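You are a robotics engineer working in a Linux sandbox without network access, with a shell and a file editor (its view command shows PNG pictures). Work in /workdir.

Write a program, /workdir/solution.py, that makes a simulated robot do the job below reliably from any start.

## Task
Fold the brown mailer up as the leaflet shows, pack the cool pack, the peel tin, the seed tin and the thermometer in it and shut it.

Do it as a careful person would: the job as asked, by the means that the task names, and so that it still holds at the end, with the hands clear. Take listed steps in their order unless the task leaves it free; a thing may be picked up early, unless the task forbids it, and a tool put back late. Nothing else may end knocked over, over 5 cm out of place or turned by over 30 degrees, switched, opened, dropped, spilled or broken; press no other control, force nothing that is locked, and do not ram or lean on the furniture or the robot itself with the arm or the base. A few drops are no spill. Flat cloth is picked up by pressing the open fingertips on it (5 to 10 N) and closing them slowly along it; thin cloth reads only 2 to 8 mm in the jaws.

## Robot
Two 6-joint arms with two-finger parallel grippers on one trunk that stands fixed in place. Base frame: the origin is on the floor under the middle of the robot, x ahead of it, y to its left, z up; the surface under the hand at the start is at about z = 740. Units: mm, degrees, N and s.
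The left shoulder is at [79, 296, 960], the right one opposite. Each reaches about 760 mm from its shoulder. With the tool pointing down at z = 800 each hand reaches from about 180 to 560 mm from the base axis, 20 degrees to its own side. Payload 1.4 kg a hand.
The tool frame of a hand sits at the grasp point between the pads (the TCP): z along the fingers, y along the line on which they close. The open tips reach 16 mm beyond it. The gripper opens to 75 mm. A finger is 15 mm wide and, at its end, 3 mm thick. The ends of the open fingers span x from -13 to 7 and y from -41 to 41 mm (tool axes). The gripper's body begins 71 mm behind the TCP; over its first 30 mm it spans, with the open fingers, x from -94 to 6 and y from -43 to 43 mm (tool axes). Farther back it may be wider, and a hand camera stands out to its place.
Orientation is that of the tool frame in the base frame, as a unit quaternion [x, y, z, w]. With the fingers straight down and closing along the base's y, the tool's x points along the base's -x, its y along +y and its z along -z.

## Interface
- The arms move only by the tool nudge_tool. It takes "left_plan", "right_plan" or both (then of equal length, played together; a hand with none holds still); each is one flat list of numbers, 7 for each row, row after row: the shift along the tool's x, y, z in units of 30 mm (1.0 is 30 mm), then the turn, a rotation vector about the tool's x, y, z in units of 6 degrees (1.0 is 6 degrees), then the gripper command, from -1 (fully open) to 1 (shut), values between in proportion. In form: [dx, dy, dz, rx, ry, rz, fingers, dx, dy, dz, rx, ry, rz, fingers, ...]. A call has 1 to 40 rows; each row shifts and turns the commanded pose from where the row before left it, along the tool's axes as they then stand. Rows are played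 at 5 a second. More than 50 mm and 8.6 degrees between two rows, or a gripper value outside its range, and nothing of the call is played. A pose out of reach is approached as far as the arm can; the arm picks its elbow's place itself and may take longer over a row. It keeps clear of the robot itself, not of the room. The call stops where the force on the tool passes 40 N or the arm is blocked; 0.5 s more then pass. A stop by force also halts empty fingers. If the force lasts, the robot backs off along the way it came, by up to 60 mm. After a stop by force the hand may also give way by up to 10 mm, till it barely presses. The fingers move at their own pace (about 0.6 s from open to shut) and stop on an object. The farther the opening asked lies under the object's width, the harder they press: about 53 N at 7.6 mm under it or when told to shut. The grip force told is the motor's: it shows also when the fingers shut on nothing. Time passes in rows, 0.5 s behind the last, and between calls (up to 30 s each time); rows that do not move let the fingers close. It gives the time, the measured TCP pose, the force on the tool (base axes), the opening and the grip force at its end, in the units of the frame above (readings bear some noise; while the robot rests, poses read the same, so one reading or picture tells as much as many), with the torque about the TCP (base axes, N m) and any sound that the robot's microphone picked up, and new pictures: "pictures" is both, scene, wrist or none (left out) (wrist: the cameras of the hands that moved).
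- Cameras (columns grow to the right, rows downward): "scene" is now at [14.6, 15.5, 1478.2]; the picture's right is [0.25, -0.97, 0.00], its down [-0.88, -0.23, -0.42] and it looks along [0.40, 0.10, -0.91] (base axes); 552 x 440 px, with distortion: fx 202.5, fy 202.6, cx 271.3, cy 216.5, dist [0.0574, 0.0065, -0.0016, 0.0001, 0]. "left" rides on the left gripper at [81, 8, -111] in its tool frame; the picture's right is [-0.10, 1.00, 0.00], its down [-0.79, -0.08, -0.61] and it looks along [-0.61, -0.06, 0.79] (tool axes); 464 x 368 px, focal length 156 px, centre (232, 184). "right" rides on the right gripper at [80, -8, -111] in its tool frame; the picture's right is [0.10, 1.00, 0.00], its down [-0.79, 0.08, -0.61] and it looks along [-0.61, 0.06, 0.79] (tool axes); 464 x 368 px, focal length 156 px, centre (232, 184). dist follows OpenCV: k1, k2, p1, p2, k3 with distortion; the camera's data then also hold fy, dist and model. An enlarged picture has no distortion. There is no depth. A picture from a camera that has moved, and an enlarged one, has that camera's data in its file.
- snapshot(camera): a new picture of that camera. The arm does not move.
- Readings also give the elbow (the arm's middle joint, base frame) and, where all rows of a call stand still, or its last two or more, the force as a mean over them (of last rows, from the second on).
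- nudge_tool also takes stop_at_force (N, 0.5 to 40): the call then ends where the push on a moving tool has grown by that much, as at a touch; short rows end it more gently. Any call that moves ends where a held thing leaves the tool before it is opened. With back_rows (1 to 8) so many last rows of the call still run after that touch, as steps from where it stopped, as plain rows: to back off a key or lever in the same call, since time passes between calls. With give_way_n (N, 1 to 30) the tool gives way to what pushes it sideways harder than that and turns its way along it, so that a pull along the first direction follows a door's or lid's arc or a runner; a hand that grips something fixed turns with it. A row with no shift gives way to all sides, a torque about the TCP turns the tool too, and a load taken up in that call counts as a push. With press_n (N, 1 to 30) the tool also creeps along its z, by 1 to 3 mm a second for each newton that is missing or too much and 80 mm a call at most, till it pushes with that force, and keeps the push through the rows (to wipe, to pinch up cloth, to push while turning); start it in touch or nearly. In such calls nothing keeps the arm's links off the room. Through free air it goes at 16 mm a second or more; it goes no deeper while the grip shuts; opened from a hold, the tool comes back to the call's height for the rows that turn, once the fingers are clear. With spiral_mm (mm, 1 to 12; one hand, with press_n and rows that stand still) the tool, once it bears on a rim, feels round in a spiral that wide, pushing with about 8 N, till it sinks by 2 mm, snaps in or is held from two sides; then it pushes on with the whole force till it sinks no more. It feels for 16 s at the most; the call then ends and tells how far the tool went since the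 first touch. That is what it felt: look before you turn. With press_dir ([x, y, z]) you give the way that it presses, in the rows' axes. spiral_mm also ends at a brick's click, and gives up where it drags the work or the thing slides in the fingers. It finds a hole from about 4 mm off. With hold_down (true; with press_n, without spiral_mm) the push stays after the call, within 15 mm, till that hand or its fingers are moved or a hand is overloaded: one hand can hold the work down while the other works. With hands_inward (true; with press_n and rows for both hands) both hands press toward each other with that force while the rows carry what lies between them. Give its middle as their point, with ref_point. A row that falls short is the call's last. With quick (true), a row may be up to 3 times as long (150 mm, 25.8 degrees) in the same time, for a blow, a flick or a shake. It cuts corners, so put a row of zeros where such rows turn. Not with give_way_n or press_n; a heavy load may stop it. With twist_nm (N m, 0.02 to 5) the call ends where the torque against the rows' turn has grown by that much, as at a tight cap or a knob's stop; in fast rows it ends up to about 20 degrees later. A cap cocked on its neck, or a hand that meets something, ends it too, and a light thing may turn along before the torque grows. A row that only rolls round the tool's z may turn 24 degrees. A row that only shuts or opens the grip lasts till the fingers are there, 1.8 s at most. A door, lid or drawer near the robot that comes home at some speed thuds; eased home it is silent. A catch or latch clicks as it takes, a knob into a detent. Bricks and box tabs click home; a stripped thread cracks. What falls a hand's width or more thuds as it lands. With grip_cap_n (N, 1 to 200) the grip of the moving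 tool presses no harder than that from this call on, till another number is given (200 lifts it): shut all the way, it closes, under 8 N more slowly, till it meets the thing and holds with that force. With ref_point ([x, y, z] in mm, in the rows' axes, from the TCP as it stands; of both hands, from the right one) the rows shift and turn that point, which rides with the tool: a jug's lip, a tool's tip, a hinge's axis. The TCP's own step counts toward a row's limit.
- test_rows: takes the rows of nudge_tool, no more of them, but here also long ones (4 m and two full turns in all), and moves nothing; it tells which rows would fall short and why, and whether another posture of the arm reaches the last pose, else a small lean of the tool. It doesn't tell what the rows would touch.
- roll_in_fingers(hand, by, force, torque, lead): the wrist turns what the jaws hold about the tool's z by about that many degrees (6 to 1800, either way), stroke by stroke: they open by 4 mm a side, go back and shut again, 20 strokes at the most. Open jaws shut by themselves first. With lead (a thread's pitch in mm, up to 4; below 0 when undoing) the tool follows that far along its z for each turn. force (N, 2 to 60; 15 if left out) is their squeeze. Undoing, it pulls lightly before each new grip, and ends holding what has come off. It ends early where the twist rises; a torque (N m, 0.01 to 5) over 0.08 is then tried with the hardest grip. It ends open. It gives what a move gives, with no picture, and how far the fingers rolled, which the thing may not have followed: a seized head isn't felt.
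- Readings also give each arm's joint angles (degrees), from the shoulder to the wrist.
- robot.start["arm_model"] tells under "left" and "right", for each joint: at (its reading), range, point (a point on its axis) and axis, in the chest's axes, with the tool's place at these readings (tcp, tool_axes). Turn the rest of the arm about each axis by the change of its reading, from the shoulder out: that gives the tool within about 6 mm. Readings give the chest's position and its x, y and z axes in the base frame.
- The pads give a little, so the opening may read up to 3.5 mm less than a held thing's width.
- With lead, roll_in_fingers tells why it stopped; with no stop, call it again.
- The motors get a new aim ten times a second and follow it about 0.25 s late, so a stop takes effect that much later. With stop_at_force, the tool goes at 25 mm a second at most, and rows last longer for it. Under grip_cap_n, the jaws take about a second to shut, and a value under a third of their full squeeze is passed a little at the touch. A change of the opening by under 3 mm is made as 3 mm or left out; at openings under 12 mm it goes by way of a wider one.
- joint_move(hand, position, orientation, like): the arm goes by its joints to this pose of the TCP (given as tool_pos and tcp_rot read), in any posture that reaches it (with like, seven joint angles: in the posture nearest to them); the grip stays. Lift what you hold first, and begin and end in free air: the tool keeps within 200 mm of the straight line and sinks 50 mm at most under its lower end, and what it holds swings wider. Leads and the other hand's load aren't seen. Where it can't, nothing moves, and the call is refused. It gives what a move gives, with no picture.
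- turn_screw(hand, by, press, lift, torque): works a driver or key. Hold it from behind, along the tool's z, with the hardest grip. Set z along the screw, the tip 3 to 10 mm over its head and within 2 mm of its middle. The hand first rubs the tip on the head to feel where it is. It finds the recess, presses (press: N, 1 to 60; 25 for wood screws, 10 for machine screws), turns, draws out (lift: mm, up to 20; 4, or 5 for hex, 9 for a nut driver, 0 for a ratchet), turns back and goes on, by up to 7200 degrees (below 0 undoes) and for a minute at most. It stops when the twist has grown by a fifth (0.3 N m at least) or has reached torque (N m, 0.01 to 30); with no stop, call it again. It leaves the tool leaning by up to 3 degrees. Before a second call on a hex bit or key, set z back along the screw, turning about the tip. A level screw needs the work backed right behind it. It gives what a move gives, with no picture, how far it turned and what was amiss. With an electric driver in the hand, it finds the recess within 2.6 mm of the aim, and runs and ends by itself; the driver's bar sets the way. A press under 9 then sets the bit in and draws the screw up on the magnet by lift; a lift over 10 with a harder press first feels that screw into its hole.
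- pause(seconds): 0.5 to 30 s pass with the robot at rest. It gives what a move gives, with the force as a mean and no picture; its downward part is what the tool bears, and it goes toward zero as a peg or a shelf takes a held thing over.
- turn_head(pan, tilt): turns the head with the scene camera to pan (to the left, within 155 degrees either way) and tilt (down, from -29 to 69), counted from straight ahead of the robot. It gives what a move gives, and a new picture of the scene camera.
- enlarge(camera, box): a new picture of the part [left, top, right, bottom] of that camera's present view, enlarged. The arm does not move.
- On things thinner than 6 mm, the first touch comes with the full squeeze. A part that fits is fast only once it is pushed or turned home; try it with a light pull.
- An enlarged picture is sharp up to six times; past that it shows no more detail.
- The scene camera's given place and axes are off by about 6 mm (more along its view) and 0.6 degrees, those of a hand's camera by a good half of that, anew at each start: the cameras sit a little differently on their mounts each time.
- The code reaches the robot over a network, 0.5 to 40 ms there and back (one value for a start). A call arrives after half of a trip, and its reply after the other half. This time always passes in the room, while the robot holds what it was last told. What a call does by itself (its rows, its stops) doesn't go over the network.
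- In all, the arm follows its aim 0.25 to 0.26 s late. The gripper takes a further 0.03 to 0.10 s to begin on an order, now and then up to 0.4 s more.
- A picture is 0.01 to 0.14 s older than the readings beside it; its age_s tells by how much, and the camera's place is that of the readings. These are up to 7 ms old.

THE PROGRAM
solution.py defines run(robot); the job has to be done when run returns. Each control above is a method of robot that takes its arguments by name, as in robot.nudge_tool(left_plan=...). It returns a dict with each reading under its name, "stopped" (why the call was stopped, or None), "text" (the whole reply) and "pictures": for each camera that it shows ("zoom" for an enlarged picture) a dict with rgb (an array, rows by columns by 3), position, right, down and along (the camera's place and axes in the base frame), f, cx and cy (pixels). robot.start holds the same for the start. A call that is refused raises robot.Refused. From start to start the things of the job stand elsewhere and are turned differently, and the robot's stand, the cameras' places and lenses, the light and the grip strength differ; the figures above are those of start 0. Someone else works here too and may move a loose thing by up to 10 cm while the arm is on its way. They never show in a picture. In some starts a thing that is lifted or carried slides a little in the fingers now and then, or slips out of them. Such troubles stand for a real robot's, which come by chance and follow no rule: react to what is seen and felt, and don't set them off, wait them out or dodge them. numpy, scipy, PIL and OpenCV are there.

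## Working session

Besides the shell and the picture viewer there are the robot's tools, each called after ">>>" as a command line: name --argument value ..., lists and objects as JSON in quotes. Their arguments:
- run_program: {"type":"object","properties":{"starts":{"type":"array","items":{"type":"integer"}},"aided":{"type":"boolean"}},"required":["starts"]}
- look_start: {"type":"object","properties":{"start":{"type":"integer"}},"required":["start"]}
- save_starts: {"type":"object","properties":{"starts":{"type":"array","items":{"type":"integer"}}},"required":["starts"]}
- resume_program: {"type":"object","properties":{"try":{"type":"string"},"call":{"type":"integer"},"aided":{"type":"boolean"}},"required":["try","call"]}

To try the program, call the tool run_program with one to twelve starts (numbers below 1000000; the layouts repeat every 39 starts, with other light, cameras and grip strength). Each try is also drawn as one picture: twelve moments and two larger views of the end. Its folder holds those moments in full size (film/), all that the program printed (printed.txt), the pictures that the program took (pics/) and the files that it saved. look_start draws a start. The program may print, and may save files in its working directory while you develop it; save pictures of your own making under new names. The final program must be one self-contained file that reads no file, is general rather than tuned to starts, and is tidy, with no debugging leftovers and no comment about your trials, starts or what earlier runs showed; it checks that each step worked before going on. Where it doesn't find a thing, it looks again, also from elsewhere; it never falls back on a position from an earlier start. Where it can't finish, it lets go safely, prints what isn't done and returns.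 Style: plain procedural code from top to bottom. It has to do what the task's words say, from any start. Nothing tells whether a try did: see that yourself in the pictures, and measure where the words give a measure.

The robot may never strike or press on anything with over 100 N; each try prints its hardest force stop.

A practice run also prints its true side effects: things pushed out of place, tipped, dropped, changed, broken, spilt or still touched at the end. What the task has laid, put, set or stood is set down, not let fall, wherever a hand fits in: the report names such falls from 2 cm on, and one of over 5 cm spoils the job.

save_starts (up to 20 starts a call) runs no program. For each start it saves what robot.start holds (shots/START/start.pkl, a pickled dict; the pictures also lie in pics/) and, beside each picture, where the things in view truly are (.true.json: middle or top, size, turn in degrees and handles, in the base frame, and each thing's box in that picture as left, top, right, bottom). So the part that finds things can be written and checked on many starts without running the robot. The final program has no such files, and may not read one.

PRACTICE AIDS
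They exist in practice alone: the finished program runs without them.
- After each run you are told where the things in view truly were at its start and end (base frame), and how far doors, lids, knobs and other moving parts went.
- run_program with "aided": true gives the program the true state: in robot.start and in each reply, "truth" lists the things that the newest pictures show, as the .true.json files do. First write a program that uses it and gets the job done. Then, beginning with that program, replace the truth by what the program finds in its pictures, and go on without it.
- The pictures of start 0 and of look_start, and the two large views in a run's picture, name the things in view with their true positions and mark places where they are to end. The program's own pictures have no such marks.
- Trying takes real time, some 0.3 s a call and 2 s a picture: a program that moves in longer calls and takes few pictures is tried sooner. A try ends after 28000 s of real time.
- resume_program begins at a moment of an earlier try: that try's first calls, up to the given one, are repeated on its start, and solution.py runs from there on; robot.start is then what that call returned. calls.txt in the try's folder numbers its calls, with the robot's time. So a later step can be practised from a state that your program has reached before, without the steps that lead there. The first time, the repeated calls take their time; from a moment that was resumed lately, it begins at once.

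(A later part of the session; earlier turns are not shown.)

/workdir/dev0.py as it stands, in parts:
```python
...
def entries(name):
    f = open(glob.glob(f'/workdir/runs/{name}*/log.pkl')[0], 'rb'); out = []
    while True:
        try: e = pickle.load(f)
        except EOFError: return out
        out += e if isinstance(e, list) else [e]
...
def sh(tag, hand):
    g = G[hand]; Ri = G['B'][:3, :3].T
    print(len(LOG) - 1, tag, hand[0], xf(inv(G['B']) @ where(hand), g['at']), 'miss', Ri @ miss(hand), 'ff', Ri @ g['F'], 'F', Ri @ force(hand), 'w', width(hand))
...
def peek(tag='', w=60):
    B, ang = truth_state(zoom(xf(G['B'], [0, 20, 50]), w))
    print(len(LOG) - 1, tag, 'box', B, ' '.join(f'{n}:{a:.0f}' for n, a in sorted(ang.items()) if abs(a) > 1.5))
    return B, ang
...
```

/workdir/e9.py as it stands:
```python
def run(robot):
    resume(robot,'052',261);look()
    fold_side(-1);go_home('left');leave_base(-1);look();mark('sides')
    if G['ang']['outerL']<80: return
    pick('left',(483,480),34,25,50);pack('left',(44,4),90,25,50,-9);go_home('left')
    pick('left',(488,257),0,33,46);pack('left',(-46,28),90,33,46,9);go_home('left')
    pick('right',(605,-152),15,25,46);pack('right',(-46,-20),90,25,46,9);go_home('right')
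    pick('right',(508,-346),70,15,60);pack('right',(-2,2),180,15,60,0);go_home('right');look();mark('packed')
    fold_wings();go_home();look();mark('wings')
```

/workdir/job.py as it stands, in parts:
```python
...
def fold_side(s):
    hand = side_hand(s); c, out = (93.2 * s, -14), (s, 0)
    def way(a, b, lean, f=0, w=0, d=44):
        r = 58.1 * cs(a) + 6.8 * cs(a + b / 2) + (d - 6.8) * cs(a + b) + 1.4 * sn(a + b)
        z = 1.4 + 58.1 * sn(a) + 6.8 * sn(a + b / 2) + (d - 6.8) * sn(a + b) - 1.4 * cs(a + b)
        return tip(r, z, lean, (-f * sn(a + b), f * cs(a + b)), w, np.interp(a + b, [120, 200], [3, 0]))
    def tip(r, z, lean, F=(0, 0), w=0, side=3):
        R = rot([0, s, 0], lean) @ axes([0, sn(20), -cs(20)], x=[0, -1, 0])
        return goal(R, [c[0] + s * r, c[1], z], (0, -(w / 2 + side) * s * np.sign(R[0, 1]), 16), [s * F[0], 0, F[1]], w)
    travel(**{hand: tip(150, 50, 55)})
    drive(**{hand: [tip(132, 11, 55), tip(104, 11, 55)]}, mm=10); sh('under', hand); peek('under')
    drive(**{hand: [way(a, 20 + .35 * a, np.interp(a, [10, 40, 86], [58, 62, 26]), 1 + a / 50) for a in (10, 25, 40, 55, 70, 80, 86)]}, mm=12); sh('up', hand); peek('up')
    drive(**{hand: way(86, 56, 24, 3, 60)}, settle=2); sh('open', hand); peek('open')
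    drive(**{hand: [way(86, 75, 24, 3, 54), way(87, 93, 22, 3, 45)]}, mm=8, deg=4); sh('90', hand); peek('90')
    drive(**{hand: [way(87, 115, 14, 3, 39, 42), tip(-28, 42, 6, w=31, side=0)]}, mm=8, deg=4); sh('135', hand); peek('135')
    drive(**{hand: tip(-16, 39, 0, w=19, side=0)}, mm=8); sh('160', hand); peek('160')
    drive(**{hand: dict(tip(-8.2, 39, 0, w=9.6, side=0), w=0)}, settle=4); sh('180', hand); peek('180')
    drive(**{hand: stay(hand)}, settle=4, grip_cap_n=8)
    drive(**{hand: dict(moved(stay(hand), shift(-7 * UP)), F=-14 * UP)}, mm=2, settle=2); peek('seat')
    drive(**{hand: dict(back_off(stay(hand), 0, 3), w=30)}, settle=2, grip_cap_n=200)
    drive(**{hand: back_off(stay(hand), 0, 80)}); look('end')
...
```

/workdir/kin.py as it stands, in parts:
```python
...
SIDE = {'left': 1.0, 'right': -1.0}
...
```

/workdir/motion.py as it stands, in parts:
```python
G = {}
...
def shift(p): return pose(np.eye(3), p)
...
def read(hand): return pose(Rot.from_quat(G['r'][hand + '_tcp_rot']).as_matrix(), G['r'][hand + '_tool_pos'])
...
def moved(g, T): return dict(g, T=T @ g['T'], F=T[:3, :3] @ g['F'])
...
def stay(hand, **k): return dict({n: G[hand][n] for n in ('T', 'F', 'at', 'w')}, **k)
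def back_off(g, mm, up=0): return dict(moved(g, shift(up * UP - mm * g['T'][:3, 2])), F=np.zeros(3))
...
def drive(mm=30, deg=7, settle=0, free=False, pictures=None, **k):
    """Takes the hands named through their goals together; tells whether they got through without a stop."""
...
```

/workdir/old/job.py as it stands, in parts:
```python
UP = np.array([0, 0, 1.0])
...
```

```bash
cd /workdir; cat dev0.py vis0.py cal0.py geo.py mk.sh dry.py lib.py t7.py
```

```text
import pickle, time, cv2, glob
np.set_printoptions(precision=1, suppress=True, linewidth=160)
LOG = []
def strip(b):
    if isinstance(b, dict): return {x: strip(y) for x, y in b.items() if x != 'rgb' and not callable(y)}
    return b
def log(kind, r, **k):
    d = {a: b for a, b in r.items() if a not in ('pictures', 'arm_model')}
    d['pics'] = strip(r.get('pictures', {})); d['kind'] = kind; d.update(k); d['n'] = len(LOG)
    d['G'] = strip({a: b for a, b in G.items() if a not in ('robot', 'r')}); d['ERR'] = ERR
    for c, p in r.get('pictures', {}).items(): cv2.imwrite(f'L{len(LOG):03d}_{c}.png', p['rgb'][..., ::-1])
    if r.get('stopped'): print('STOPPED', len(LOG), r['stopped'][:90])
    if kind == 'nudge_tool':
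        for l in r['text'].split('\n'):
            if not l.startswith(('time', 'left_', 'right_', 'chest', 'head', 'left joints', 'right joints', 'stops so far', 'stopped in')): print('   NOTE', len(LOG), l[:200])
    LOG.append(0); pickle.dump(d, open('log.pkl', 'ab'))
def entries(name):
    f = open(glob.glob(f'/workdir/runs/{name}*/log.pkl')[0], 'rb'); out = []
    while True:
        try: e = pickle.load(f)
        except EOFError: return out
        out += e if isinstance(e, list) else [e]
def resume(robot, name, n):
    L = [e for e in entries(name) if e['n'] == n][-1]
    G.update(L['G']); G['robot'] = robot; G['r'] = robot.start
    if 'left' not in G:
        for h in SIDE: G[h] = dict(G['H'][h], cmd=G['cmd'][h], w=(1 - G['grip'][h]) * 37.5, adrift=True)
    for h in SIDE: ERR[h][:] = L['ERR'][h]
    LOG.extend([0] * n); log('start', robot.start)
def mark(tag):
    log('mark', G['r']); LOG.pop(); print('MARK', tag, len(LOG) - 1)
def sh(tag, hand):
    g = G[hand]; Ri = G['B'][:3, :3].T
    print(len(LOG) - 1, tag, hand[0], xf(inv(G['B']) @ where(hand), g['at']), 'miss', Ri @ miss(hand), 'ff', Ri @ g['F'], 'F', Ri @ force(hand), 'w', width(hand))
def zoom(X, w=60):
    p = G['scene']
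    d = np.array(X) - p['position']; q = np.array([d @ p['right'], d @ p['down']]) / (d @ p['along']) * p['f'] + [p['cx'], p['cy']]
    return call('enlarge', camera='scene', box=[q[0] - w, q[1] - w * .797, q[0] + w, q[1] + w * .797])
def hzoom(hand, point=(0, 0, 16), w=40):
    q = project({'f': 156.5, 'cx': 232, 'cy': 184}, mount(hand), np.array(point, float))[0]
    return call('enlarge', camera=hand, box=[q[0] - w, q[1] - w * .793, q[0] + w, q[1] + w * .793])
def truth_state(r):
    ang = {}; B = None
    for t in r.get('truth', []):
        if t['name'] == 'brown mailer': B = (*t['centre'], t['yaw'], t['tilt'])
        if 'now' in t:
            w = t['name'].split()[2:]; s = {'left': 'L', 'right': 'R'}.get(w[0], ''); w = ' '.join(w[bool(s):])
            ang[{'front wall': 'front', 'back wall': 'back', 'tuck flap': 'tuck', 'front ear': 'fear', 'back ear': 'bear', 'outer wall': 'outer', 'inner wall': 'inner', 'wall top': 'top', 'lid wing': 'wing'}.get(w, w) + s] = t['now']
    return B, ang
def peek(tag='', w=60):
    B, ang = truth_state(zoom(xf(G['B'], [0, 20, 50]), w))
    print(len(LOG) - 1, tag, 'box', B, ' '.join(f'{n}:{a:.0f}' for n, a in sorted(ang.items()) if abs(a) > 1.5))
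    return B, ang
def look(tag='', w=70):
    B, ang = peek(tag, w)
    if B: G['B'] = flat(*(np.array([B[0], B[1], B[3]]) + G['dB']))
    G.setdefault('ang', {}).update(ang)
import cv2
from scipy.ndimage import map_coordinates, gaussian_filter
THICK = 2.8
HALF = [(0, -104), (5.2, -105.4), (9.1, -109.2), (10.5, -114.5), (90, -114.5), (90, -112.3), (117, -110.5), (141.7, -96.3), (141.7, -63.3), (138, -60), (92, -60), (92, -57.7),
        (151.3, -57.7), (151.3, -54.5), (213.5, -51), (213.5, 51), (151.3, 54.5), (151.3, 57.7), (92, 57.7), (92, 60), (138, 60), (141.7, 63.3), (141.7, 96.3), (117, 110.5), (90, 112.3), (90, 114.4),
        (82.2, 114.4), (82.2, 117.5), (93, 120), (104, 126.5), (117, 141), (131, 163.5), (131, 200.5), (82.2, 217.5), (82.2, 224), (77.2, 224), (77.2, 254.5), (75.5, 263), (70.8, 270), (63.6, 274.8), (55.2, 276.5), (0, 276.5)]
OUTLINE = np.array(HALF + [(-u, v) for u, v in HALF[-2:0:-1]], float)
def samples(poly, step=4.0, least=7):
    P = []; N = []
    for a, b in zip(poly, np.roll(poly, -1, 0)):
        L = np.linalg.norm(b - a)
        if L < least or (abs(a[1] - b[1]) < .1 and 57 < abs(a[1]) < 61): continue
        n = max(1, int(L / step)); t = (b - a) / L
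        for i in range(n):
            P.append(a + (b - a) * (i + .5) / n); N.append([t[1], -t[0]])
    return np.array(P), np.array(N)
EP, EN = samples(OUTLINE)
def cam_pose(p):
    R = np.array([p['right'], p['down'], p['along']], float).T
    return pose(Rot.from_matrix(R).as_matrix(), p['position'])
def project(p, C, X):
    d = (X - C[:3, 3]) @ C[:3, :3]
    z = np.maximum(d[..., 2:], 1.0)
    return d[..., :2] / z * p['f'] + [p['cx'] - .5, p['cy'] - .5], d[..., 2]
def twist(x):
    return pose(Rot.from_rotvec(x[3:6]).as_matrix(), x[:3])
def fit_flat(p, C, k=None, ranges=(24, 16, 10, 6, 4, 3, 3)):
    """C: camera pose in the blank's frame (z=0 table)."""
    im = p['rgb'].astype(float)
    s = im.sum(2) + 1
    ratio = (im[..., 0] - im[..., 2]) / s
    if k is None: k = 1.22
    ch = gaussian_filter(im[..., 0] - k * im[..., 2], .6)
    X = np.c_[EP, np.full(len(EP), THICK)]; Xn = X + np.c_[EN, np.zeros(len(EP))] * .5
    for rg in ranges:
        q, z = project(p, C, X); q2, _ = project(p, C, Xn + 0)
        Xt = X + np.c_[-EN[:, 1], EN[:, 0], np.zeros(len(EP))] * .5
        t = project(p, C, Xt)[0] - q; n = np.c_[t[:, 1], -t[:, 0]]; n /= np.linalg.norm(n, axis=1)[:, None] + 1e-9
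        n *= np.sign(((q2 - q) * n).sum(1))[:, None]
        ok = (z > 20) & (q[:, 0] > 3) & (q[:, 1] > 3) & (q[:, 0] < im.shape[1] - 4) & (q[:, 1] < im.shape[0] - 4)
        d = np.arange(-rg - 3, rg + 3.01, .5)
        Q = q[:, None] + n[:, None] * d[None, :, None]
        c = map_coordinates(ch, [Q[..., 1], Q[..., 0]], order=1, mode='nearest')
        lum = map_coordinates(s, [Q[..., 1], Q[..., 0]], order=1, mode='nearest')
        g = c[:, 4:-8] - c[:, 8:-4]
        g = g * (lum[:, 12:] > .45 * lum[:, :-12])
        j = g[:, 1:-1].argmax(1) + 1; i = np.arange(len(j))
        a, b, e = g[i, j - 1], g[i, j], g[i, j + 1]
        off = d[6:-6][j] + .5 * np.clip(.5 * (a - e) / np.minimum(a - 2 * b + e, -1e-6), -1, 1)
        ok &= b > 14
        J = np.stack([((project(p, C @ twist(np.eye(6)[m] * h), X)[0] - q) * n).sum(1) / h for m, h in enumerate([.1] * 3 + [1e-3] * 3)], 1)
        x = np.zeros(6)
        for it in range(8):
            r = off - J @ x; sc = max(.35, rg / 3 / (1 + it))
            w = ok / (1 + (r / sc) ** 2) ** 2
            H = J.T @ (J * w[:, None]) + np.diag([1e-2] * 3 + [200] * 3) * rg / 10
            x = np.linalg.solve(H, J.T @ (w * off))
        C = C @ twist(x)
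    r = off - J @ x; good = ok & (abs(r) < 1)
    return C, good, r, np.linalg.inv(H)
from scipy.optimize import least_squares
TABLE = 740.0
MOUNT = {'left': pose(Rot.from_rotvec([-.496, -.5476, 1.6018]).as_matrix(), [80.45, 7.72, -111.41]),
         'right': pose(Rot.from_rotvec([-.5337, -.4833, 1.4155]).as_matrix(), [80.48, -7.76, -110.64])}
TIPS = np.array([[6, -39, 15.5], [6, 39, 15.5]])
SAG = np.array([0, .02, .13, .55, .7, 1.0])
SPREAD = np.array([1, 1, 1, 2, 2, 2, 3, 3, 3, .35, .35, .35, 1e-3, .04, .1, .3, .4, .5])
ERR = {h: np.zeros(18) for h in SIDE}

def weight_torques(hand, q):
    T, P, A = fk(hand, q, True)
    C = np.array([P[0], (P[1] + P[2]) / 2, (P[2] + P[3]) / 2, P[4], P[5], T[:3, 3] - 100 * T[:3, 2] - 35 * T[:3, 0]])
    m = np.array([0, 1.4, 1.0, .45, .4, .7]) * 9.8e-3
    return np.array([np.cross(m[j:] @ (C[j:] - P[j]), [0, 0, -1]) @ A[j] for j in range(6)])

def joint_error(hand, q, e=None, tau=None):
    e = ERR[hand] if e is None else e
    return e[:6] + (SAG + e[12:18]) * (weight_torques(hand, q) if tau is None else tau)

def mount(hand, e=None):
    e = ERR[hand] if e is None else e
    return MOUNT[hand] @ twist(np.r_[e[6:9], np.radians(e[9:12])])

def to_true(hand, T):
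    q = ik(hand, T)[0]
    return fk(hand, q + joint_error(hand, q))

def to_read(hand, T):
    q = ik(hand, T)[0]
    return fk(hand, q - joint_error(hand, q)) @ np.linalg.inv(fk(hand, q)) @ T

def flat(x, y, yaw):
    return pose(rot([0, 0, 1], yaw), [x, y, TABLE])

def find_tip(p, guess):
    im = cv2.GaussianBlur(p['rgb'].astype(np.float32).mean(2), (0, 0), .8)
    mag = p['f'] / 156.5; w = int(11 * mag)
    x0, y0 = np.round(guess).astype(int); xa, ya = max(x0 - w, 0), max(y0 - w, 0)
    sub = im[ya:y0 + w + 1, xa:x0 + w + 1]
    lo, hi = np.percentile(sub, 4), np.median(sub[:w // 2])
    if hi < lo + 25: return None
    lab = cv2.connectedComponents((sub < (lo + hi) / 2).astype('u1'))[1]
    ids = [i for i in np.unique(lab[-1]) if i]
    if not ids: return None
    ys, xs = np.nonzero(lab == max(ids, key=lambda i: (lab == i).sum()))
    if ys.min() == 0: return None
    return np.array([xa + xs[ys < ys.min() + 2 * mag].mean(), ya + ys.min() - .5])

def solve_cal(views, tips, blank):
    """views: (hand, q, C, info); tips: (hand, p, px)."""
    taus = [weight_torques(v[0], v[1]) for v in views]
    def res(x):
        e = {'left': x[3:21] * SPREAD, 'right': x[21:39] * SPREAD}; B = flat(*(blank + x[:3] * [12, 12, 2])); out = [x]
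        for (h, q, C, W), tau in zip(views, taus):
            E = np.linalg.inv(B @ C) @ fk(h, q + joint_error(h, q, e[h], tau)) @ mount(h, e[h])
            out.append(W @ np.r_[E[:3, 3], Rot.from_matrix(E[:3, :3]).as_rotvec()])
        for h, p, px in tips:
            out.append((project(p, mount(h, e[h]), TIPS)[0] - px).ravel() / (p['f'] / 156.5 * .35))
        return np.concatenate(out)
    s = least_squares(res, np.zeros(39), loss='soft_l1', f_scale=2.5)
    ERR['left'][:] = s.x[3:21] * SPREAD; ERR['right'][:] = s.x[21:39] * SPREAD
    return blank + s.x[:3] * [12, 12, 2], s

def view_weight(cov):
    return np.linalg.inv(np.linalg.cholesky(cov * .6 + np.diag([.5] * 3 + [np.radians(.08)] * 3) ** 2))
from scipy.spatial import ConvexHull
def mirror(P): return [(-u, v) for u, v in P][::-1]
def flipv(P): return [(u, -v) for u, v in P][::-1]
EAR = [(90, 60), (138, 60), (141.7, 63.3), (141.7, 96.3), (117, 110.5), (90, 112.3)]
WING = [(82.2, 117.5), (93, 120), (104, 126.5), (117, 141), (131, 163.5), (131, 200.5), (82.2, 217.5)]
TUCK = [(77.2, 224), (77.2, 254.5), (75.5, 263), (70.8, 270), (63.6, 274.8), (55.2, 276.5)]
def rect(u0, u1, v0, v1): return [(u0, v0), (u1, v0), (u1, v1), (u0, v1)]
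# name: parent, point on the crease, way out from it, outline in the flat blank
PANELS = {'base': (None, None, None, rect(-93.2, 93.2, -56.5, 56.5)),
          'front': ('base', (0, -56.5), (0, -1), rect(-90, 90, -114.5, -56.5)),
          'back': ('base', (0, 56.5), (0, 1), rect(-90, 90, 56.5, 114.4)),
          'lid': ('back', (0, 114.4), (0, 1), rect(-82.2, 82.2, 114.4, 224)),
          'tuck': ('lid', (0, 224), (0, 1), TUCK + mirror(TUCK))}
for s, n in ((1, 'R'), (-1, 'L')):
    m = (lambda P: P) if s > 0 else mirror
    PANELS['fear' + n] = ('front', (90 * s, 0), (s, 0), m(flipv(EAR)))
    PANELS['bear' + n] = ('back', (90 * s, 0), (s, 0), m(EAR))
    PANELS['outer' + n] = ('base', (93.2 * s, 0), (s, 0), m(rect(93.2, 151.3, -57.7, 57.7)))
    PANELS['top' + n] = ('outer' + n, (151.3 * s, 0), (s, 0), m(rect(151.3, 158.1, -54.5, 54.5)))
    PANELS['inner' + n] = ('top' + n, (158.1 * s, 0), (s, 0), m([(158.1, -54.2), (213.5, -51), (213.5, 51), (158.1, 54.2)]))
    PANELS['wing' + n] = ('lid', (82.2 * s, 0), (s, 0), m(WING))
def frames(ang):
    F = {'base': np.eye(4)}
    for n, (par, c, d, _) in PANELS.items():
        if par:
            R = rot([d[1], -d[0], 0], ang.get(n, 0)); c = np.array([*c, 1.4])
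            F[n] = F[par] @ pose(R, c - R @ c)
    return F
class Hull:
    def __init__(s, V, step=6):
        s.V = np.array(V, float); h = ConvexHull(s.V); s.E = np.unique(h.equations.round(6), axis=0); s.tri = h.simplices
        ed = set()
        for i, t in enumerate(h.simplices):
            for k in range(3):
                if abs(h.equations[i, :3] @ h.equations[h.neighbors[i, k], :3]) < .9999: ed.add(tuple(sorted(np.delete(t, k))))
        s.edges = list(ed); s.N = h.equations[:, :3]
        s.P = np.concatenate([np.linspace(s.V[a], s.V[b], 2 + int(np.linalg.norm(s.V[a] - s.V[b]) / step)) for a, b in ed])
    def dist(s, X): return (X @ s.E[:, :3].T + s.E[:, 3]).max(1)
def block(x0, x1, y0, y1, z0, z1): return [(x, y, z) for x in (x0, x1) for y in (y0, y1) for z in (z0, z1)]
def drum(c, ax, r, a, b, n=10):
    ax = np.array(ax, float); ax /= np.linalg.norm(ax); e = np.cross(ax, [.3, .5, .81]); e /= np.linalg.norm(e); f = np.cross(ax, e)
    return [np.array(c) + ax * t + r * (e * np.cos(k * 2 * np.pi / n) + f * np.sin(k * 2 * np.pi / n)) for t in (a, b) for k in range(n)]
FSEC = [(16, -6, 3), (0, -15, 5.5), (-20, -38, 10), (-33, -50, 16), (-56, -92, 28)]
FING = [[Hull([(x, s * y, z) for z, x0, t in FSEC[i:i + 2] for x in (x0, 6.5) for y in (0, t)], 4) for i in range(4)] for s in (-1, 1)]
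BODY = [Hull(block(-94, 6, -43, 43, -101, -56)), Hull(drum((-44, 0, 0), (0, 0, 1), 32, -200, -101)), Hull(block(67, 97, -22, 22, -130, -96)), Hull(block(0, 70, -8, 8, -128, -108))]
PH = {n: Hull([(u, v, z) for u, v in p[3] for z in (0, 2.8)], 4) for n, p in PANELS.items()}
def hand_parts(T, w):
    out = [(f'fing{i}', h, T @ pose(np.eye(3), [0, s * w / 2, 0])) for s, hs in zip((-1, 1), FING) for i, h in enumerate(hs)]
    return out + [(n, h, T) for n, h in zip(('body', 'motor', 'cam', 'rod'), BODY)]
def arm_parts(hand, T):
    q = ik(hand, T)[0]; _, P, A = fk(hand, q, True); out = []
    a5 = (P[4] - P[5]) / 39.5; up = P[3] - P[5]; up /= np.linalg.norm(up)
    for n, a, b, r in (('upper', P[1], P[2], 42), ('fore', P[2], P[3], 36)):
        out.append((n, Hull(drum(a, b - a, r, -r * .8, np.linalg.norm(b - a) + r * .5, 8), 15), np.eye(4)))
    out.append(('j4', Hull(drum(P[3], A[3], 33, -38, 38, 10), 12), np.eye(4)))
    out.append(('j5', Hull(drum(P[5], a5, 31, 30, 92, 10), 12), np.eye(4)))
    out.append(('link', Hull(drum(P[3], A[3], 30, -35, 35, 8) + drum(P[5], a5, 30, 30, 42, 8), 12), np.eye(4)))
    return out
def box_parts(B, ang): return [(n, PH[n], B @ F) for n, F in frames(ang).items()]
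def clearance(A, B):
    out = {}
    for n, h, T in A:
        for m, g, S in B:
            D = np.linalg.inv(S) @ T
            d = min(g.dist(xf(D, h.P)).min(), h.dist(xf(np.linalg.inv(D), g.P)).min())
            out[n, m] = min(d, out.get((n, m), 1e9))
    return out
def closest(A, B, k=3, lim=1e9):
    c = sorted(clearance(A, B).items(), key=lambda t: t[1])[:k]
    return ' '.join(f'{a}/{b}:{d:.0f}' for (a, b), d in c if d < lim)
def render(groups, B, views=((0, 89.9), (0, 5), (90, 5), (40, 30)), size=420, scale=.85, centre=(0, 20, 70)):
    ims = []; Bi = np.linalg.inv(B)
    for az, el in views:
        R = (rot([0, 0, 1], az) @ rot([1, 0, 0], 90 - el)); im = np.full((size, size, 3), 255, 'u1'); zb = np.full((size, size), -1e9)
        for parts, col in groups:
            for n, h, T in parts:
                V = (xf(Bi @ T, h.V) - centre) @ R; N = h.N @ (Bi @ T)[:3, :3].T @ R
                Q = np.c_[size / 2 + V[:, 0] * scale, size / 2 - V[:, 1] * scale]
                for t, nn in zip(h.tri, N):
                    if nn[2] < .02: continue
                    m = np.zeros((size, size), 'u1'); cv2.fillConvexPoly(m, np.round(Q[t] * 16).astype('i4'), 1, shift=4); ys, xs = np.nonzero(m)
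                    z = np.clip(V[t[0], 2] - (nn[0] * (xs - Q[t[0], 0]) - nn[1] * (ys - Q[t[0], 1])) / scale / nn[2], V[t, 2].min(), V[t, 2].max()); ok = z > zb[ys, xs]
                    zb[ys[ok], xs[ok]] = z[ok]; im[ys[ok], xs[ok]] = np.array(col) * (.65 + .35 * (nn @ [.4, .5, .77]))
        ims.append(im)
    return np.hstack(ims)
def mind(A, B): return min(clearance(A, B).values())
#!/bin/bash
cd /workdir; cat kin.py motion.py dev0.py vis0.py cal0.py geo.py job.py "$@" > solution.py; python3 dry.py 2>&1 | tail -${N:-14}
import sys,os,glob,pickle,re,io,contextlib
src=open('/workdir/solution.py').read(); os.chdir('/workdir/tmp'); S={}; exec(src.replace("pickle.dump(d, open('log.pkl', 'ab'))","pass"),S)
import numpy as np
Rot=S['Rot']; G=S['G']
m=re.search(r"resume\(robot, ?'(\d+)', ?(\d+)\)",src.split('def run(')[-1])
if not m: sys.exit()
LL=[e for e in S['entries'](m[1]) if 0<=e['n']<=int(m[2])]
L=[e for e in LL if 'left_tool_pos' in e][-1]; g=LL[-1]['G']
class R:
    class Refused(Exception): pass
    def __init__(s):
        s.start=s.r={k:v for k,v in L.items() if k not in('G','ERR','cmd','pics','kind','n','args','truth')}; s.T={h:(g[h]['cmd'] if h in g else g['cmd'][h]).copy() for h in S['SIDE']}; s.n=int(m[2]); s.r['pictures']={}
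    def out(s):
        s.n+=1; s.r=dict(s.r,stopped=None,text='time')
        for h,T in s.T.items():
            T=S['to_read'](h,G[h]['T']); s.r[h+'_tool_pos']=T[:3,3].tolist(); s.r[h+'_tcp_rot']=Rot.from_matrix(T[:3,:3]).as_quat().tolist(); s.r[h+'_contact_force']=-G[h]['F']*1.35
        return s.r
    def nudge_tool(s,**k):
        s.r=dict(s.r); worst={}; n=max(len(k.get(h+'_plan',[])) for h in s.T)//7; near=(99,)
        for i in range(n):
            for h in s.T:
                if h+'_plan' not in k: continue
                r=np.array(k[h+'_plan'][7*i:7*i+7])
                if np.linalg.norm(r[:3])*30>50 or np.linalg.norm(r[3:6])*6>8.6: print('!! row too long',s.n+1,r,file=sys.stderr)
                s.T[h]=s.T[h]@S['pose'](Rot.from_rotvec(np.radians(r[3:6]*6)).as_matrix(),r[:3]*30); s.r[h+'_grip_width']=(1-r[6])*37.5 if k.get('grip_cap_n',200)>100 and not (r[6]==1 and s.r[h+'_grip_width']==55) else 55
                mg=S['room'](h,s.T[h])
                if mg<worst.get(h,(2,))[0]: worst[h]=(round(mg),S['ik'](h,s.T[h])[0].round().tolist())
            if i%3==0 or i==n-1:
                P={h:S['hand_parts'](S['to_true'](h,s.T[h]),s.r[h+'_grip_width']) for h in s.T}
                if np.linalg.norm(s.T['left'][:3,3]-s.T['right'][:3,3])<330:
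                    c=S['clearance'](*[P[h]+S['arm_parts'](h,s.T[h])[1:] for h in P]); a=min(c,key=c.get); near=min(near,(round(c[a]),a,i))
                for h in P:
                    if h+'_plan' in k:
                        c=S['clearance']((P[h] if G.get('free') else P[h][8:])+S['arm_parts'](h,s.T[h])[1:],S['box_parts'](G['B'],G.get('ang',{}))); a=min(c,key=c.get)
                        if c[a]<worst.get(h+'box',(6,))[0]: worst[h+'box']=(round(c[a]),a,i)
                    z=min((S['xf'](T,hh.V)[:,2].min()-740,nm) for nm,hh,T in P[h] if nm[:4]!='fing')
                    if z[0]<5 and h+'_plan' in k: worst[h+'low']=(round(z[0]),z[1])
        if near[0]<10: worst['hands']=near
        if worst: print('!!',s.n+1,worst,file=sys.stderr)
        return s.out()
    def __getattr__(s,a): return lambda **k: s.out()
S['DRY']=True
o=io.StringIO()
with contextlib.redirect_stdout(o if len(sys.argv)<2 else sys.stdout): r=R(); S['run'](r)
print('dry run ok, calls',r.n)
for f in ('kin','motion','dev0','vis0','cal0','geo','job'): exec(open(f'/workdir/{f}.py').read())
def scene(B, ang, L=None, R=None, wl=0, wr=0, out=None):
    g=[(box_parts(B,ang),(90,150,210))]; P={}
    for h,T,w,c in (('left',L,wl,(220,140,90)),('right',R,wr,(110,200,110))):
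        if T is None: continue
        P[h]=hand_parts(T,w)+arm_parts(h,T); g.append((P[h],c)); q,m=ik(h,T)
        low=min(xf(S,hh.V)[:,2].min() for n,hh,S in P[h] if n!='fing0')-740
        print(h[0],'margin %.0f'%m,q.round(),'low %.0f'%low,'| box',closest(P[h],g[0][0],4,25))
    if len(P)==2: print('  hands',closest(P['left'],P['right']))
    im=render(g,B) if out else None
    if out: cv2.imwrite(out,im)
    return im
import sys
exec(open('lib.py').read())
for e in entries(sys.argv[1]):
    if int(sys.argv[2])<=e['n']<=int(sys.argv[3]) and 'left_tool_pos' in e:
        for h in SIDE: ERR[h][:]=e['ERR'][h]
        G['r']=e
        print(e['n'],e['kind'][:5],'t %.0f'%e['time'],*[f"{h[0]} tip {xf(where(h),TIP)-[0,0,740]} F {force(h)} w {width(h):.0f}" for h in SIDE],truth_state(e)[0] or '')
```

```bash
cd /workdir; cat old/dev1.py | head -120; ls runs | tail -12; python3 t7.py 053 260 290; python3 t7.py 051 0 400 | tail -30
```

```text
def where(hand):
    return to_true(hand, read(hand))
def tipped(p, *a):
    """tool pose whose fingertip end (tool point 0,0,16) is at p"""
    T = tool(p, *a); T[:3, 3] -= 16 * T[:3, 2]; return T
def tip_of(T):
    return T[:3, 3] + 16 * T[:3, 2]
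def go(mm=30, deg=7, **k):
    for h in SIDE:
        if h in k:
            way = k[h] if isinstance(k[h], list) else [k[h]]
            for T in way:
                if ik(h, T)[1] < 1: print('UNREACHABLE', h, T[:3, 3], ik(h, T))
            k[h] = [to_read(h, T) for T in way]
    return move(mm, deg, **k)
def truth_blank():
    t = [t for t in G['r']['truth'] if t['name'] == 'brown mailer'][0]
    return np.array([t['centre'][0], t['centre'][1], t['yaw']])
def angles(r, tag=''):
    t = [t for t in r['truth'] if t['name'] == 'brown mailer'][0]
    ab = lambda n: ''.join(w[0] for w in n.split()[2:])
    print(f'{len(LOG)-1:3d}', tag, 'box', t['centre'], t['yaw'], t['tilt'], {ab(t['name']): t['now'] for t in r['truth'] if 'now' in t and abs(t['now']) > .5})
def zoom(X, w=60, tag=''):
    p = G['scene']
    d = np.array(X) - p['position']; q = np.array([d @ p['right'], d @ p['down']]) / (d @ p['along']) * p['f'] + [p['cx'], p['cy']]
    r = call('enlarge', camera='scene', box=[q[0] - w, q[1] - w * .797, q[0] + w, q[1] + w * .797])
    if 'truth' in r: angles(r, tag)
    return r
def st(tag, hand, B=None):
    T = where(hand); C = to_true(hand, G['cmd'][hand]); Bi = np.linalg.inv(G['B'])
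    print(f"{len(LOG)-1:3d} {tag:10s} {hand[0]} tip", tip_of(Bi @ T), 'cmd', tip_of(Bi @ C), 'F', Bi[:3, :3] @ G['r'][hand + '_contact_force'], 'w', G['r'][hand + '_grip_width'])
def calibrate(blank):
    views = []; tips = []; B = flat(*blank)
    for h in SIDE:
        s = SIDE[h]; home = G['cmd'][h].copy(); zs = []
        for i, (dx, dy, hz, yaw, lean, tw) in enumerate([(0, 90, 850, -10, 10, -40), (20, 0, 820, -70, 25, -70), (-30, 30, 820, 30, 20, -20), (0, 70, 830, -110, 25, -100), (30, -10, 850, -30, 35, -50)]):
            T = tool([blank[0] + dx, blank[1] + s * dy, hz], s * yaw, lean, s * tw)
            r = go(**{h: T}, mm=45, deg=8, pictures='wrist', settle=1, grip=-1)
            p = r['pictures'][h]
            C, good, res, cov = fit_flat(p, np.linalg.inv(B) @ where(h) @ mount(h))
            print('view', h, good.sum(), res[good].std().round(2))
            views.append((h, ik(h, read(h))[0], C, view_weight(cov)))
            if i in (1, 2, 3):
                z = call('enlarge', camera=h, box=[168, 113, 296, 214.5])['pictures']['zoom']; zs.append(z['rgb'])
        z['rgb'] = np.max(zs, 0)
        px = [find_tip(z, g) for g in project(z, MOUNT[h], TIPS)[0]]
        print(px); tips.append((h, z, np.array(px)))
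        move(**{h: home}, mm=45, deg=8)
    b, s = solve_cal(views, tips, blank)
    pickle.dump((views, tips, blank), open('cal.pkl', 'wb'))
    print('blank', b, 'cost', s.cost); print(repr(ERR['left'].round(3).tolist()), repr(ERR['right'].round(3).tolist()))
    return b

def axes(z, x=None, y=None):
    z = np.array(z, float); z /= np.linalg.norm(z)
    if x is None: x = np.cross(y, z)
    x = np.array(x, float); x -= z * (x @ z); x /= np.linalg.norm(x)
    return np.array([x, np.cross(z, x), z]).T
def at(R, p, point=(0, 0, 16)):
    """pose in the box frame -> base frame; tool point `point` is at p"""
    return G['B'] @ pose(R, np.array(p, float) - R @ np.array(point, float))
def sn(a): return np.sin(np.radians(a))
def cs(a): return np.cos(np.radians(a))
STIFF = np.array([200, 330, 250, 27, 30, 10.]) * np.pi / 180
def pushing(hand, T, F, point=(0, 0, 16)):
    """aim that makes the tool at pose T exert force F (box axes) at the tool point"""
    q = ik(hand, T)[0]; _, P, A = fk(hand, q, True); c = (T @ [*point, 1])[:3]
    tau = (np.cross((c - P) / 1e3, G['B'][:3, :3] @ np.array(F, float)) * A).sum(1)
    return fk(hand, q + tau / STIFF)
def pt(hand, point=(0, 0, 16)):
    return (np.linalg.inv(G['B']) @ where(hand) @ [*point, 1])[:3]
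def pp(tag, hand, point=(0, 0, 16)):
    print(len(LOG) - 1, tag, hand[0], pt(hand, point), 'F', G['B'][:3, :3].T @ G['r'][hand + '_contact_force'], 'w', G['r'][hand + '_grip_width'])
def retruth():
    t = truth_blank(); G['B'] = flat(*(t + G['dB']))
def hzoom(hand, point=(0, 37.5, 16), w=40, tag=''):
    q = project({'f': 156.5, 'cx': 232, 'cy': 184}, mount(hand), np.array(point, float))[0]
    r = call('enlarge', camera=hand, box=[q[0] - w, q[1] - w * .793, q[0] + w, q[1] + w * .793])
    if 'truth' in r:
        try: angles(r, tag)
        except IndexError: print(len(LOG) - 1, tag, {t['name'][13:]: t['now'] for t in r['truth'] if 'now' in t})
    return r
042_start24
043_start24
044_start24
045_start24
046_start24
047_start24
048_start24
049_start24
050_start24
051_start24
052_start24
053_start24
261 start t 430 l tip [293.8 309.9 150.9] F [ 1.9  1.  -0.1] w 0 r tip [384.8 -18.4   3.5] F [-3.2 -2.7 22. ] w 0 (393.0, 14.0, 741.0, -88.0, 0)
263 nudge t 433 l tip [366.4 258.7  45.8] F [-0.7 -0.4  2.6] w 0 r tip [384.8 -18.5   3.4] F [-2.8 -2.  21.9] w 0 (393.0, 14.0, 741.0, -88.0, 0)
264 nudge t 435 l tip [369.4 211.3   8.3] F [ 1.   1.3 -4. ] w 0 r tip [384.9 -18.5   3.4] F [-3.3 -2.8 22.1] w 0 (394.0, 14.0, 741.0, -88.0, 0)
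266 nudge t 440 l tip [376.   78.5  93.8] F [-4.7  3.5  2. ] w 0 r tip [384.9 -18.3   3.4] F [-2.6 -4.  21.3] w 0 (394.0, 14.0, 741.0, -88.0, 0)
268 nudge t 441 l tip [376.1 104.6  77.4] F [-0.6  0.6  5. ] w 60 r tip [384.9 -18.2   3.4] F [-3.1 -3.4 22.9] w 0 (394.0, 14.0, 741.0, -88.0, 0)
270 nudge t 442 l tip [375.8  89.4  56.3] F [-4.4  3.7  4.1] w 45 r tip [384.9 -18.2   3.4] F [-2.  -3.4 21.8] w 0 (394.0, 14.0, 741.0, -88.0, 0)
272 nudge t 444 l tip [377.2  88.9  42.6] F [-3.5  3.3  4.3] w 31 r tip [384.9 -18.1   3.4] F [-2.8 -2.5 22.4] w 0 (394.0, 14.0, 741.0, -88.0, 0)
274 nudge t 445 l tip [377.   96.4  40.6] F [-3.6  3.9  3.4] w 18 r tip [384.9 -18.1   3.4] F [-2.5 -3.  22. ] w 0 (394.0, 14.0, 741.0, -88.0, 0)
276 nudge t 447 l tip [377.6 100.9  40.5] F [ 2.9 -2.7  3.7] w 8 r tip [384.9 -18.    3.3] F [-3.9 -2.5 22.1] w 0 (394.0, 14.0, 741.0, -88.0, 0)
278 nudge t 448 l tip [377.6 101.   40.5] F [ 3.2 -2.7  3.5] w 8 r tip [384.9 -18.    3.3] F [-4.  -2.7 21.8] w 0 (394.0, 14.0, 741.0, -88.0, 0)
279 nudge t 450 l tip [373.6 104.2  33.2] F [-3.5  1.4 29.7] w 8 r tip [385.3 -17.9   3.2] F [-2.8 -2.3 21. ] w 0 (394.0, 14.0, 741.0, -88.0, 0)
281 nudge t 452 l tip [374.6  99.3  33.2] F [ 2.1 -1.9 -2.9] w 30 r tip [384.9 -17.9   3.3] F [-3.6 -3.5 22.1] w 0 (394.0, 14.0, 741.0, -88.0, 0)
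282 nudge t 453 l tip [377.3  98.9 117.1] F [-0.3 -1.1 -2.2] w 30 r tip [384.9 -17.9   3.3] F [-2.4 -3.  21.4] w 0 (394.0, 14.0, 741.0, -88.0, 0)
284 nudge t 454 l tip [293.2 311.9 150.8] F [2.6 0.6 1.3] w 30 r tip [385.  -17.9   3.3] F [-3.  -2.9 21.8] w 0 (394.0, 14.0, 741.0, -88.0, 0)
285 nudge t 456 l tip [293.5 311.2 150.9] F [2.9 0.4 0. ] w 30 r tip [392.5 -13.7 115.4] F [ 0.6  1.  -2.6] w 0 (394.0, 14.0, 741.0, -88.0, 0)
286 nudge t 459 l tip [293.3 311.  150.8] F [2.6 0.  0.4] w 30 r tip [ 294.4 -310.2  149.5] F [ 2.  -0.1  0.1] w 0 (394.0, 14.0, 741.0, -88.0, 0)
288 mark t 459 l tip [293.3 311.  150.8] F [2.6 0.  0.4] w 30 r tip [ 294.4 -310.2  149.5] F [ 2.  -0.1  0.1] w 0 (394.0, 14.0, 741.0, -88.0, 0)
241 start t 410 l tip [382.5  40.2   2.9] F [-3.2  2.9 18.9] w 0 r tip [384.3 -81.6  26.9] F [-1.7  0.9 18.7] w 8 (393.0, 14.0, 741.0, -88.0, 0)
243 nudge t 411 l tip [382.6  40.2   2.9] F [-3.3  1.  20.3] w 0 r tip [384.5 -81.7  25.8] F [-5.7 -2.2 13.7] w 9 (393.0, 14.0, 741.0, -88.0, 0)
245 nudge t 413 l tip [382.5  40.2   2.9] F [-2.6  2.4 20.3] w 0 r tip [383.7 -81.8  15.2] F [-1.7  0.1 10. ] w 9 (393.0, 14.0, 741.0, -88.0, 0)
247 nudge t 414 l tip [382.5  40.2   2.9] F [-3.4  3.  19.5] w 0 r tip [384.  -82.3  12.3] F [0.  0.7 9.3] w 9 (393.0, 14.0, 741.0, -88.0, 0)
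249 nudge t 416 l tip [382.5  40.1   2.9] F [-2.6  2.  19.9] w 0 r tip [383.9 -82.1  11.8] F [-1.3  0.   9.4] w 9 (393.0, 14.0, 741.0, -88.0, 0)
251 nudge t 417 l tip [382.5  40.2   3. ] F [-2.4  2.2 20.6] w 0 r tip [382.1 -82.6  18.9] F [-1.6 -0.2 -3.9] w 30 (393.0, 14.0, 741.0, -88.0, 0)
253 nudge t 419 l tip [382.5  40.1   3. ] F [-3.   2.8 20.5] w 0 r tip [387.9 -79.4  82.6] F [ 1.   0.4 -2.2] w 30 (393.0, 14.0, 741.0, -88.0, 0)
```

```bash
cd /workdir; cat > t9.py <<'E'
import sys
exec(open('lib.py').read())
for e in entries(sys.argv[1]):
    if int(sys.argv[2])<=e['n']<=int(sys.argv[3]) and 'left_tool_pos' in e and e['kind']=='nudge_tool':
        a=e['args']
        print(e['n'],'t %.1f'%e['time'],{k:v for k,v in a.items() if 'plan' not in k},*[f"{h[0]} cmd {a[h+'_plan'][-1]:.2f} rows {len(a[h+'_plan'])//7} w {e[h+'_grip_width']} ff {e[h+'_finger_force']} Fz {e[h+'_contact_force'][2]}" for h in SIDE if h+'_plan' in a], e.get('heard'))
E
python3 t9.py 051 241 255; python3 t9.py 053 268 283; python3 t9.py 050 225 245;  tail -20 runs/051*/printed.txt; tail -22 runs/053*/printed.txt
```

```text
243 t 411.4 {'grip_cap_n': 8} r cmd 1.00 rows 5 w 9.1 ff 10.4 Fz 13.7 None
245 t 412.8 {} r cmd 1.00 rows 4 w 9.4 ff 6.3 Fz 10.0 click, click
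247 t 414.4 {'grip_cap_n': 5} r cmd 1.00 rows 5 w 9.4 ff 6.6 Fz 9.3 None
249 t 416.0 {'grip_cap_n': 3} r cmd 1.00 rows 5 w 9.4 ff 5.9 Fz 9.4 None
251 t 417.4 {'grip_cap_n': 200} r cmd 0.20 rows 4 w 30.4 ff 0.0 Fz -3.9 None
253 t 418.7 {} r cmd 0.20 rows 3 w 30.4 ff 0.2 Fz -2.2 None
268 t 440.9 {} l cmd -0.60 rows 3 w 60.1 ff 1.1 Fz 5.0 None
270 t 442.3 {} l cmd -0.20 rows 4 w 45.0 ff 0.1 Fz 4.1 None
272 t 443.8 {} l cmd 0.17 rows 4 w 30.9 ff 1.0 Fz 4.3 None
274 t 445.1 {} l cmd 0.49 rows 1 w 17.7 ff 1.6 Fz 3.4 None
276 t 446.7 {} l cmd 1.00 rows 5 w 8.3 ff 29.0 Fz 3.7 None
278 t 448.4 {'grip_cap_n': 8} l cmd 1.00 rows 5 w 8.3 ff 29.5 Fz 3.5 None
279 t 450.1 {} l cmd 1.00 rows 6 w 8.3 ff 29.6 Fz 29.7 None
281 t 451.5 {'grip_cap_n': 200} l cmd 0.20 rows 4 w 30.4 ff 0.5 Fz -2.9 None
282 t 452.7 {} l cmd 0.20 rows 3 w 30.2 ff 0.1 Fz -2.2 None
241 t 410.2 {'grip_cap_n': 8} r cmd 1.00 rows 7 w 20.0 ff 4.9 Fz 8.7 None
243 t 411.8 {} r cmd 1.00 rows 5 w 20.3 ff 8.0 Fz 13.6 None
245 t 413.2 {} r cmd 1.00 rows 4 w 20.8 ff 11.0 Fz 19.3 None
242  box (393.0, 14.0, 741.0, -88.0, 0) back:85 bearL:82 fearL:86 fearR:90 front:85 innerR:112 outerR:90 topR:68
243 cap8 r [ 88.  -11.8  25.8] miss [-2.  -2.2 -3.5] ff [0. 0. 0.] F [ 2.  -5.8 13.7] w 9.1
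244  box (393.0, 14.0, 741.0, -88.0, 0) back:85 bearL:82 fearL:86 fearR:90 front:85 innerR:102 outerR:90 topR:78
   NOTE 245 heard: click, click
245 down r [ 88.1 -12.5  15.1] miss [-2.1 -1.5  4.2] ff [  0.   0. -14.] F [-0.2 -1.7 10. ] w 9.4
246  box (393.0, 14.0, 741.0, -88.0, 0) back:88 bearL:82 fearL:86 fearR:90 front:88 innerR:99 outerR:90 topR:81
247 cap5 r [ 88.7 -12.3  12.3] miss [-2.7 -1.7  4. ] ff [  0.   0. -14.] F [-0.7  0.   9.3] w 9.4
248  box (393.0, 14.0, 741.0, -88.0, 0) back:88 bearL:82 fearL:86 fearR:90 front:88 innerR:99 outerR:90 topR:81
249 cap3 r [ 88.4 -12.4  11.8] miss [-2.4 -1.7  2.5] ff [  0.   0. -12.] F [-0.  -1.3  9.4] w 9.4
250  box (393.0, 14.0, 741.0, -88.0, 0) back:88 bearL:82 fearL:86 fearR:90 front:88 innerR:99 outerR:90 topR:81
251 open r [ 88.8 -14.1  18.8] miss [-2.8  0.1  0.5] ff [0. 0. 0.] F [ 0.1 -1.6 -3.9] w 30.4
252  box (393.0, 14.0, 741.0, -88.0, 0) back:88 bearL:82 fearL:86 fearR:90 front:88 innerR:99 outerR:90 topR:80
254  box (393.0, 14.0, 741.0, -88.0, 0) back:88 bearL:82 fearL:86 fearR:90 front:88 innerR:99 outerR:90 topR:80
262  box (393.0, 14.0, 741.0, -88.0, 0) back:88 bearL:82 fearL:86 fearR:90 front:88 innerR:99 lid:-25 outerR:90 topR:80
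264 under l [-198.8  -16.6   10.7] miss [1.6 2.6 0.3] ff [0. 0. 0.] F [-1.3  1.  -4. ] w 0.0
265 under box (394.0, 14.0, 741.0, -88.0, 0) back:88 fearL:86 fearR:90 front:88 innerL:20 innerR:99 outerL:2 outerR:90 topL:2 topR:80
266 up l [-65.4 -14.7  94.9] miss [-3.5  0.7 -2.4] ff [ 1.9  0.  -2. ] F [-3.7 -4.6  2. ] w 0.0
267 up box (394.0, 14.0, 741.0, -88.0, 0) back:88 fearL:90 fearR:90 front:88 innerL:34 innerR:99 outerL:90 outerR:90 topL:11 topR:80
268 open l [-64.3 -13.5  90.7] miss [-1.7 -0.5 -1.1] ff [ 1.8  0.  -2.4] F [-0.6 -0.6  5. ] w 60.1
269 open box (394.0, 14.0, 741.0, -88.0, 0) back:88 fearL:90 fearR:90 front:88 innerL:39 innerR:99 outerL:90 outerR:90 topL:13 topR:80
270 90 l [-56.9 -14.5  64.9] miss [2.5 0.5 0.8] ff [ 0. -0. -3.] F [-3.9 -4.3  4.1] w 45.0
271 90 box (394.0, 14.0, 741.0, -88.0, 0) bearL:90 fearL:90 fearR:90 front:88 innerL:59 innerR:99 outerL:90 outerR:90 topL:36 topR:80
272 135 l [-62.5 -13.2  44.3] miss [-2.7 -0.8 -2.3] ff [0. 0. 0.] F [-3.4 -3.4  4.3] w 30.9
273 135 box (394.0, 14.0, 741.0, -88.0, 0) bearL:90 fearL:90 fearR:90 front:88 innerL:78 innerR:99 outerL:90 outerR:90 topL:55 topR:80
274 160 l [-75.9 -13.   40.6] miss [-1.3 -1.  -1.6] ff [0. 0. 0.] F [-4.  -3.5  3.4] w 17.7
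275 160 box (394.0, 14.0, 741.0, -88.0, 0) bearL:89 fearL:89 fearR:90 front:88 innerL:102 innerR:99 outerL:89 outerR:90 topL:58 topR:80
276 180 l [-85.1 -12.2  40.5] miss [ 0.1 -1.8 -1.5] ff [0. 0. 0.] F [2.8 2.8 3.7] w 8.3
277 180 box (394.0, 14.0, 741.0, -88.0, 0) bearL:90 fearL:90 fearR:90 front:88 innerL:120 innerR:99 outerL:90 outerR:90 topL:60 topR:80
280 seat box (394.0, 14.0, 741.0, -88.0, 0) bearL:90 fearL:90 fearR:90 front:88 innerL:119 innerR:99 outerL:90 outerR:90 topL:60 topR:80
283 end box (394.0, 14.0, 741.0, -88.0, 0) back:88 fearL:86 fearR:90 front:88 innerL:69 innerR:99 outerR:90 topL:33 topR:80
287  box (394.0, 14.0, 741.0, -88.0, 0) bearL:85 fearL:86 fearR:90 innerL:69 innerR:99 outerL:51 outerR:90 topL:33 topR:80
MARK sides 287
```

```bash
cd /workdir; python3 - <<'E'
s=open('job.py').read()
old=s[s.index("    drive(**{hand: dict(tip(-8.2, 39"):s.index("    drive(**{hand: dict(back_off(stay(hand), 0, 3), w=30)}")]
new='''    drive(**{hand: dict(tip(-8.2, 37, 0, w=9.6, side=0), w=0)}, settle=7, grip_cap_n=10); sh('180', hand); peek('180'); print(G['r'][hand + '_finger_force'])
    drive(**{hand: dict(moved(stay(hand), shift(-9 * UP)), F=-14 * UP)}, mm=2, settle=2); sh('seat', hand); peek('seat'); print(G['r'][hand + '_finger_force'])
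'''
s=s.replace(old,new); open('job.py','w').write(s)
E
N=40 ./mk.sh e9.py
```

```text
!! 284 {'rightbox': (-1, ('body', 'innerR'), 0)}
dry run ok, calls 286
```

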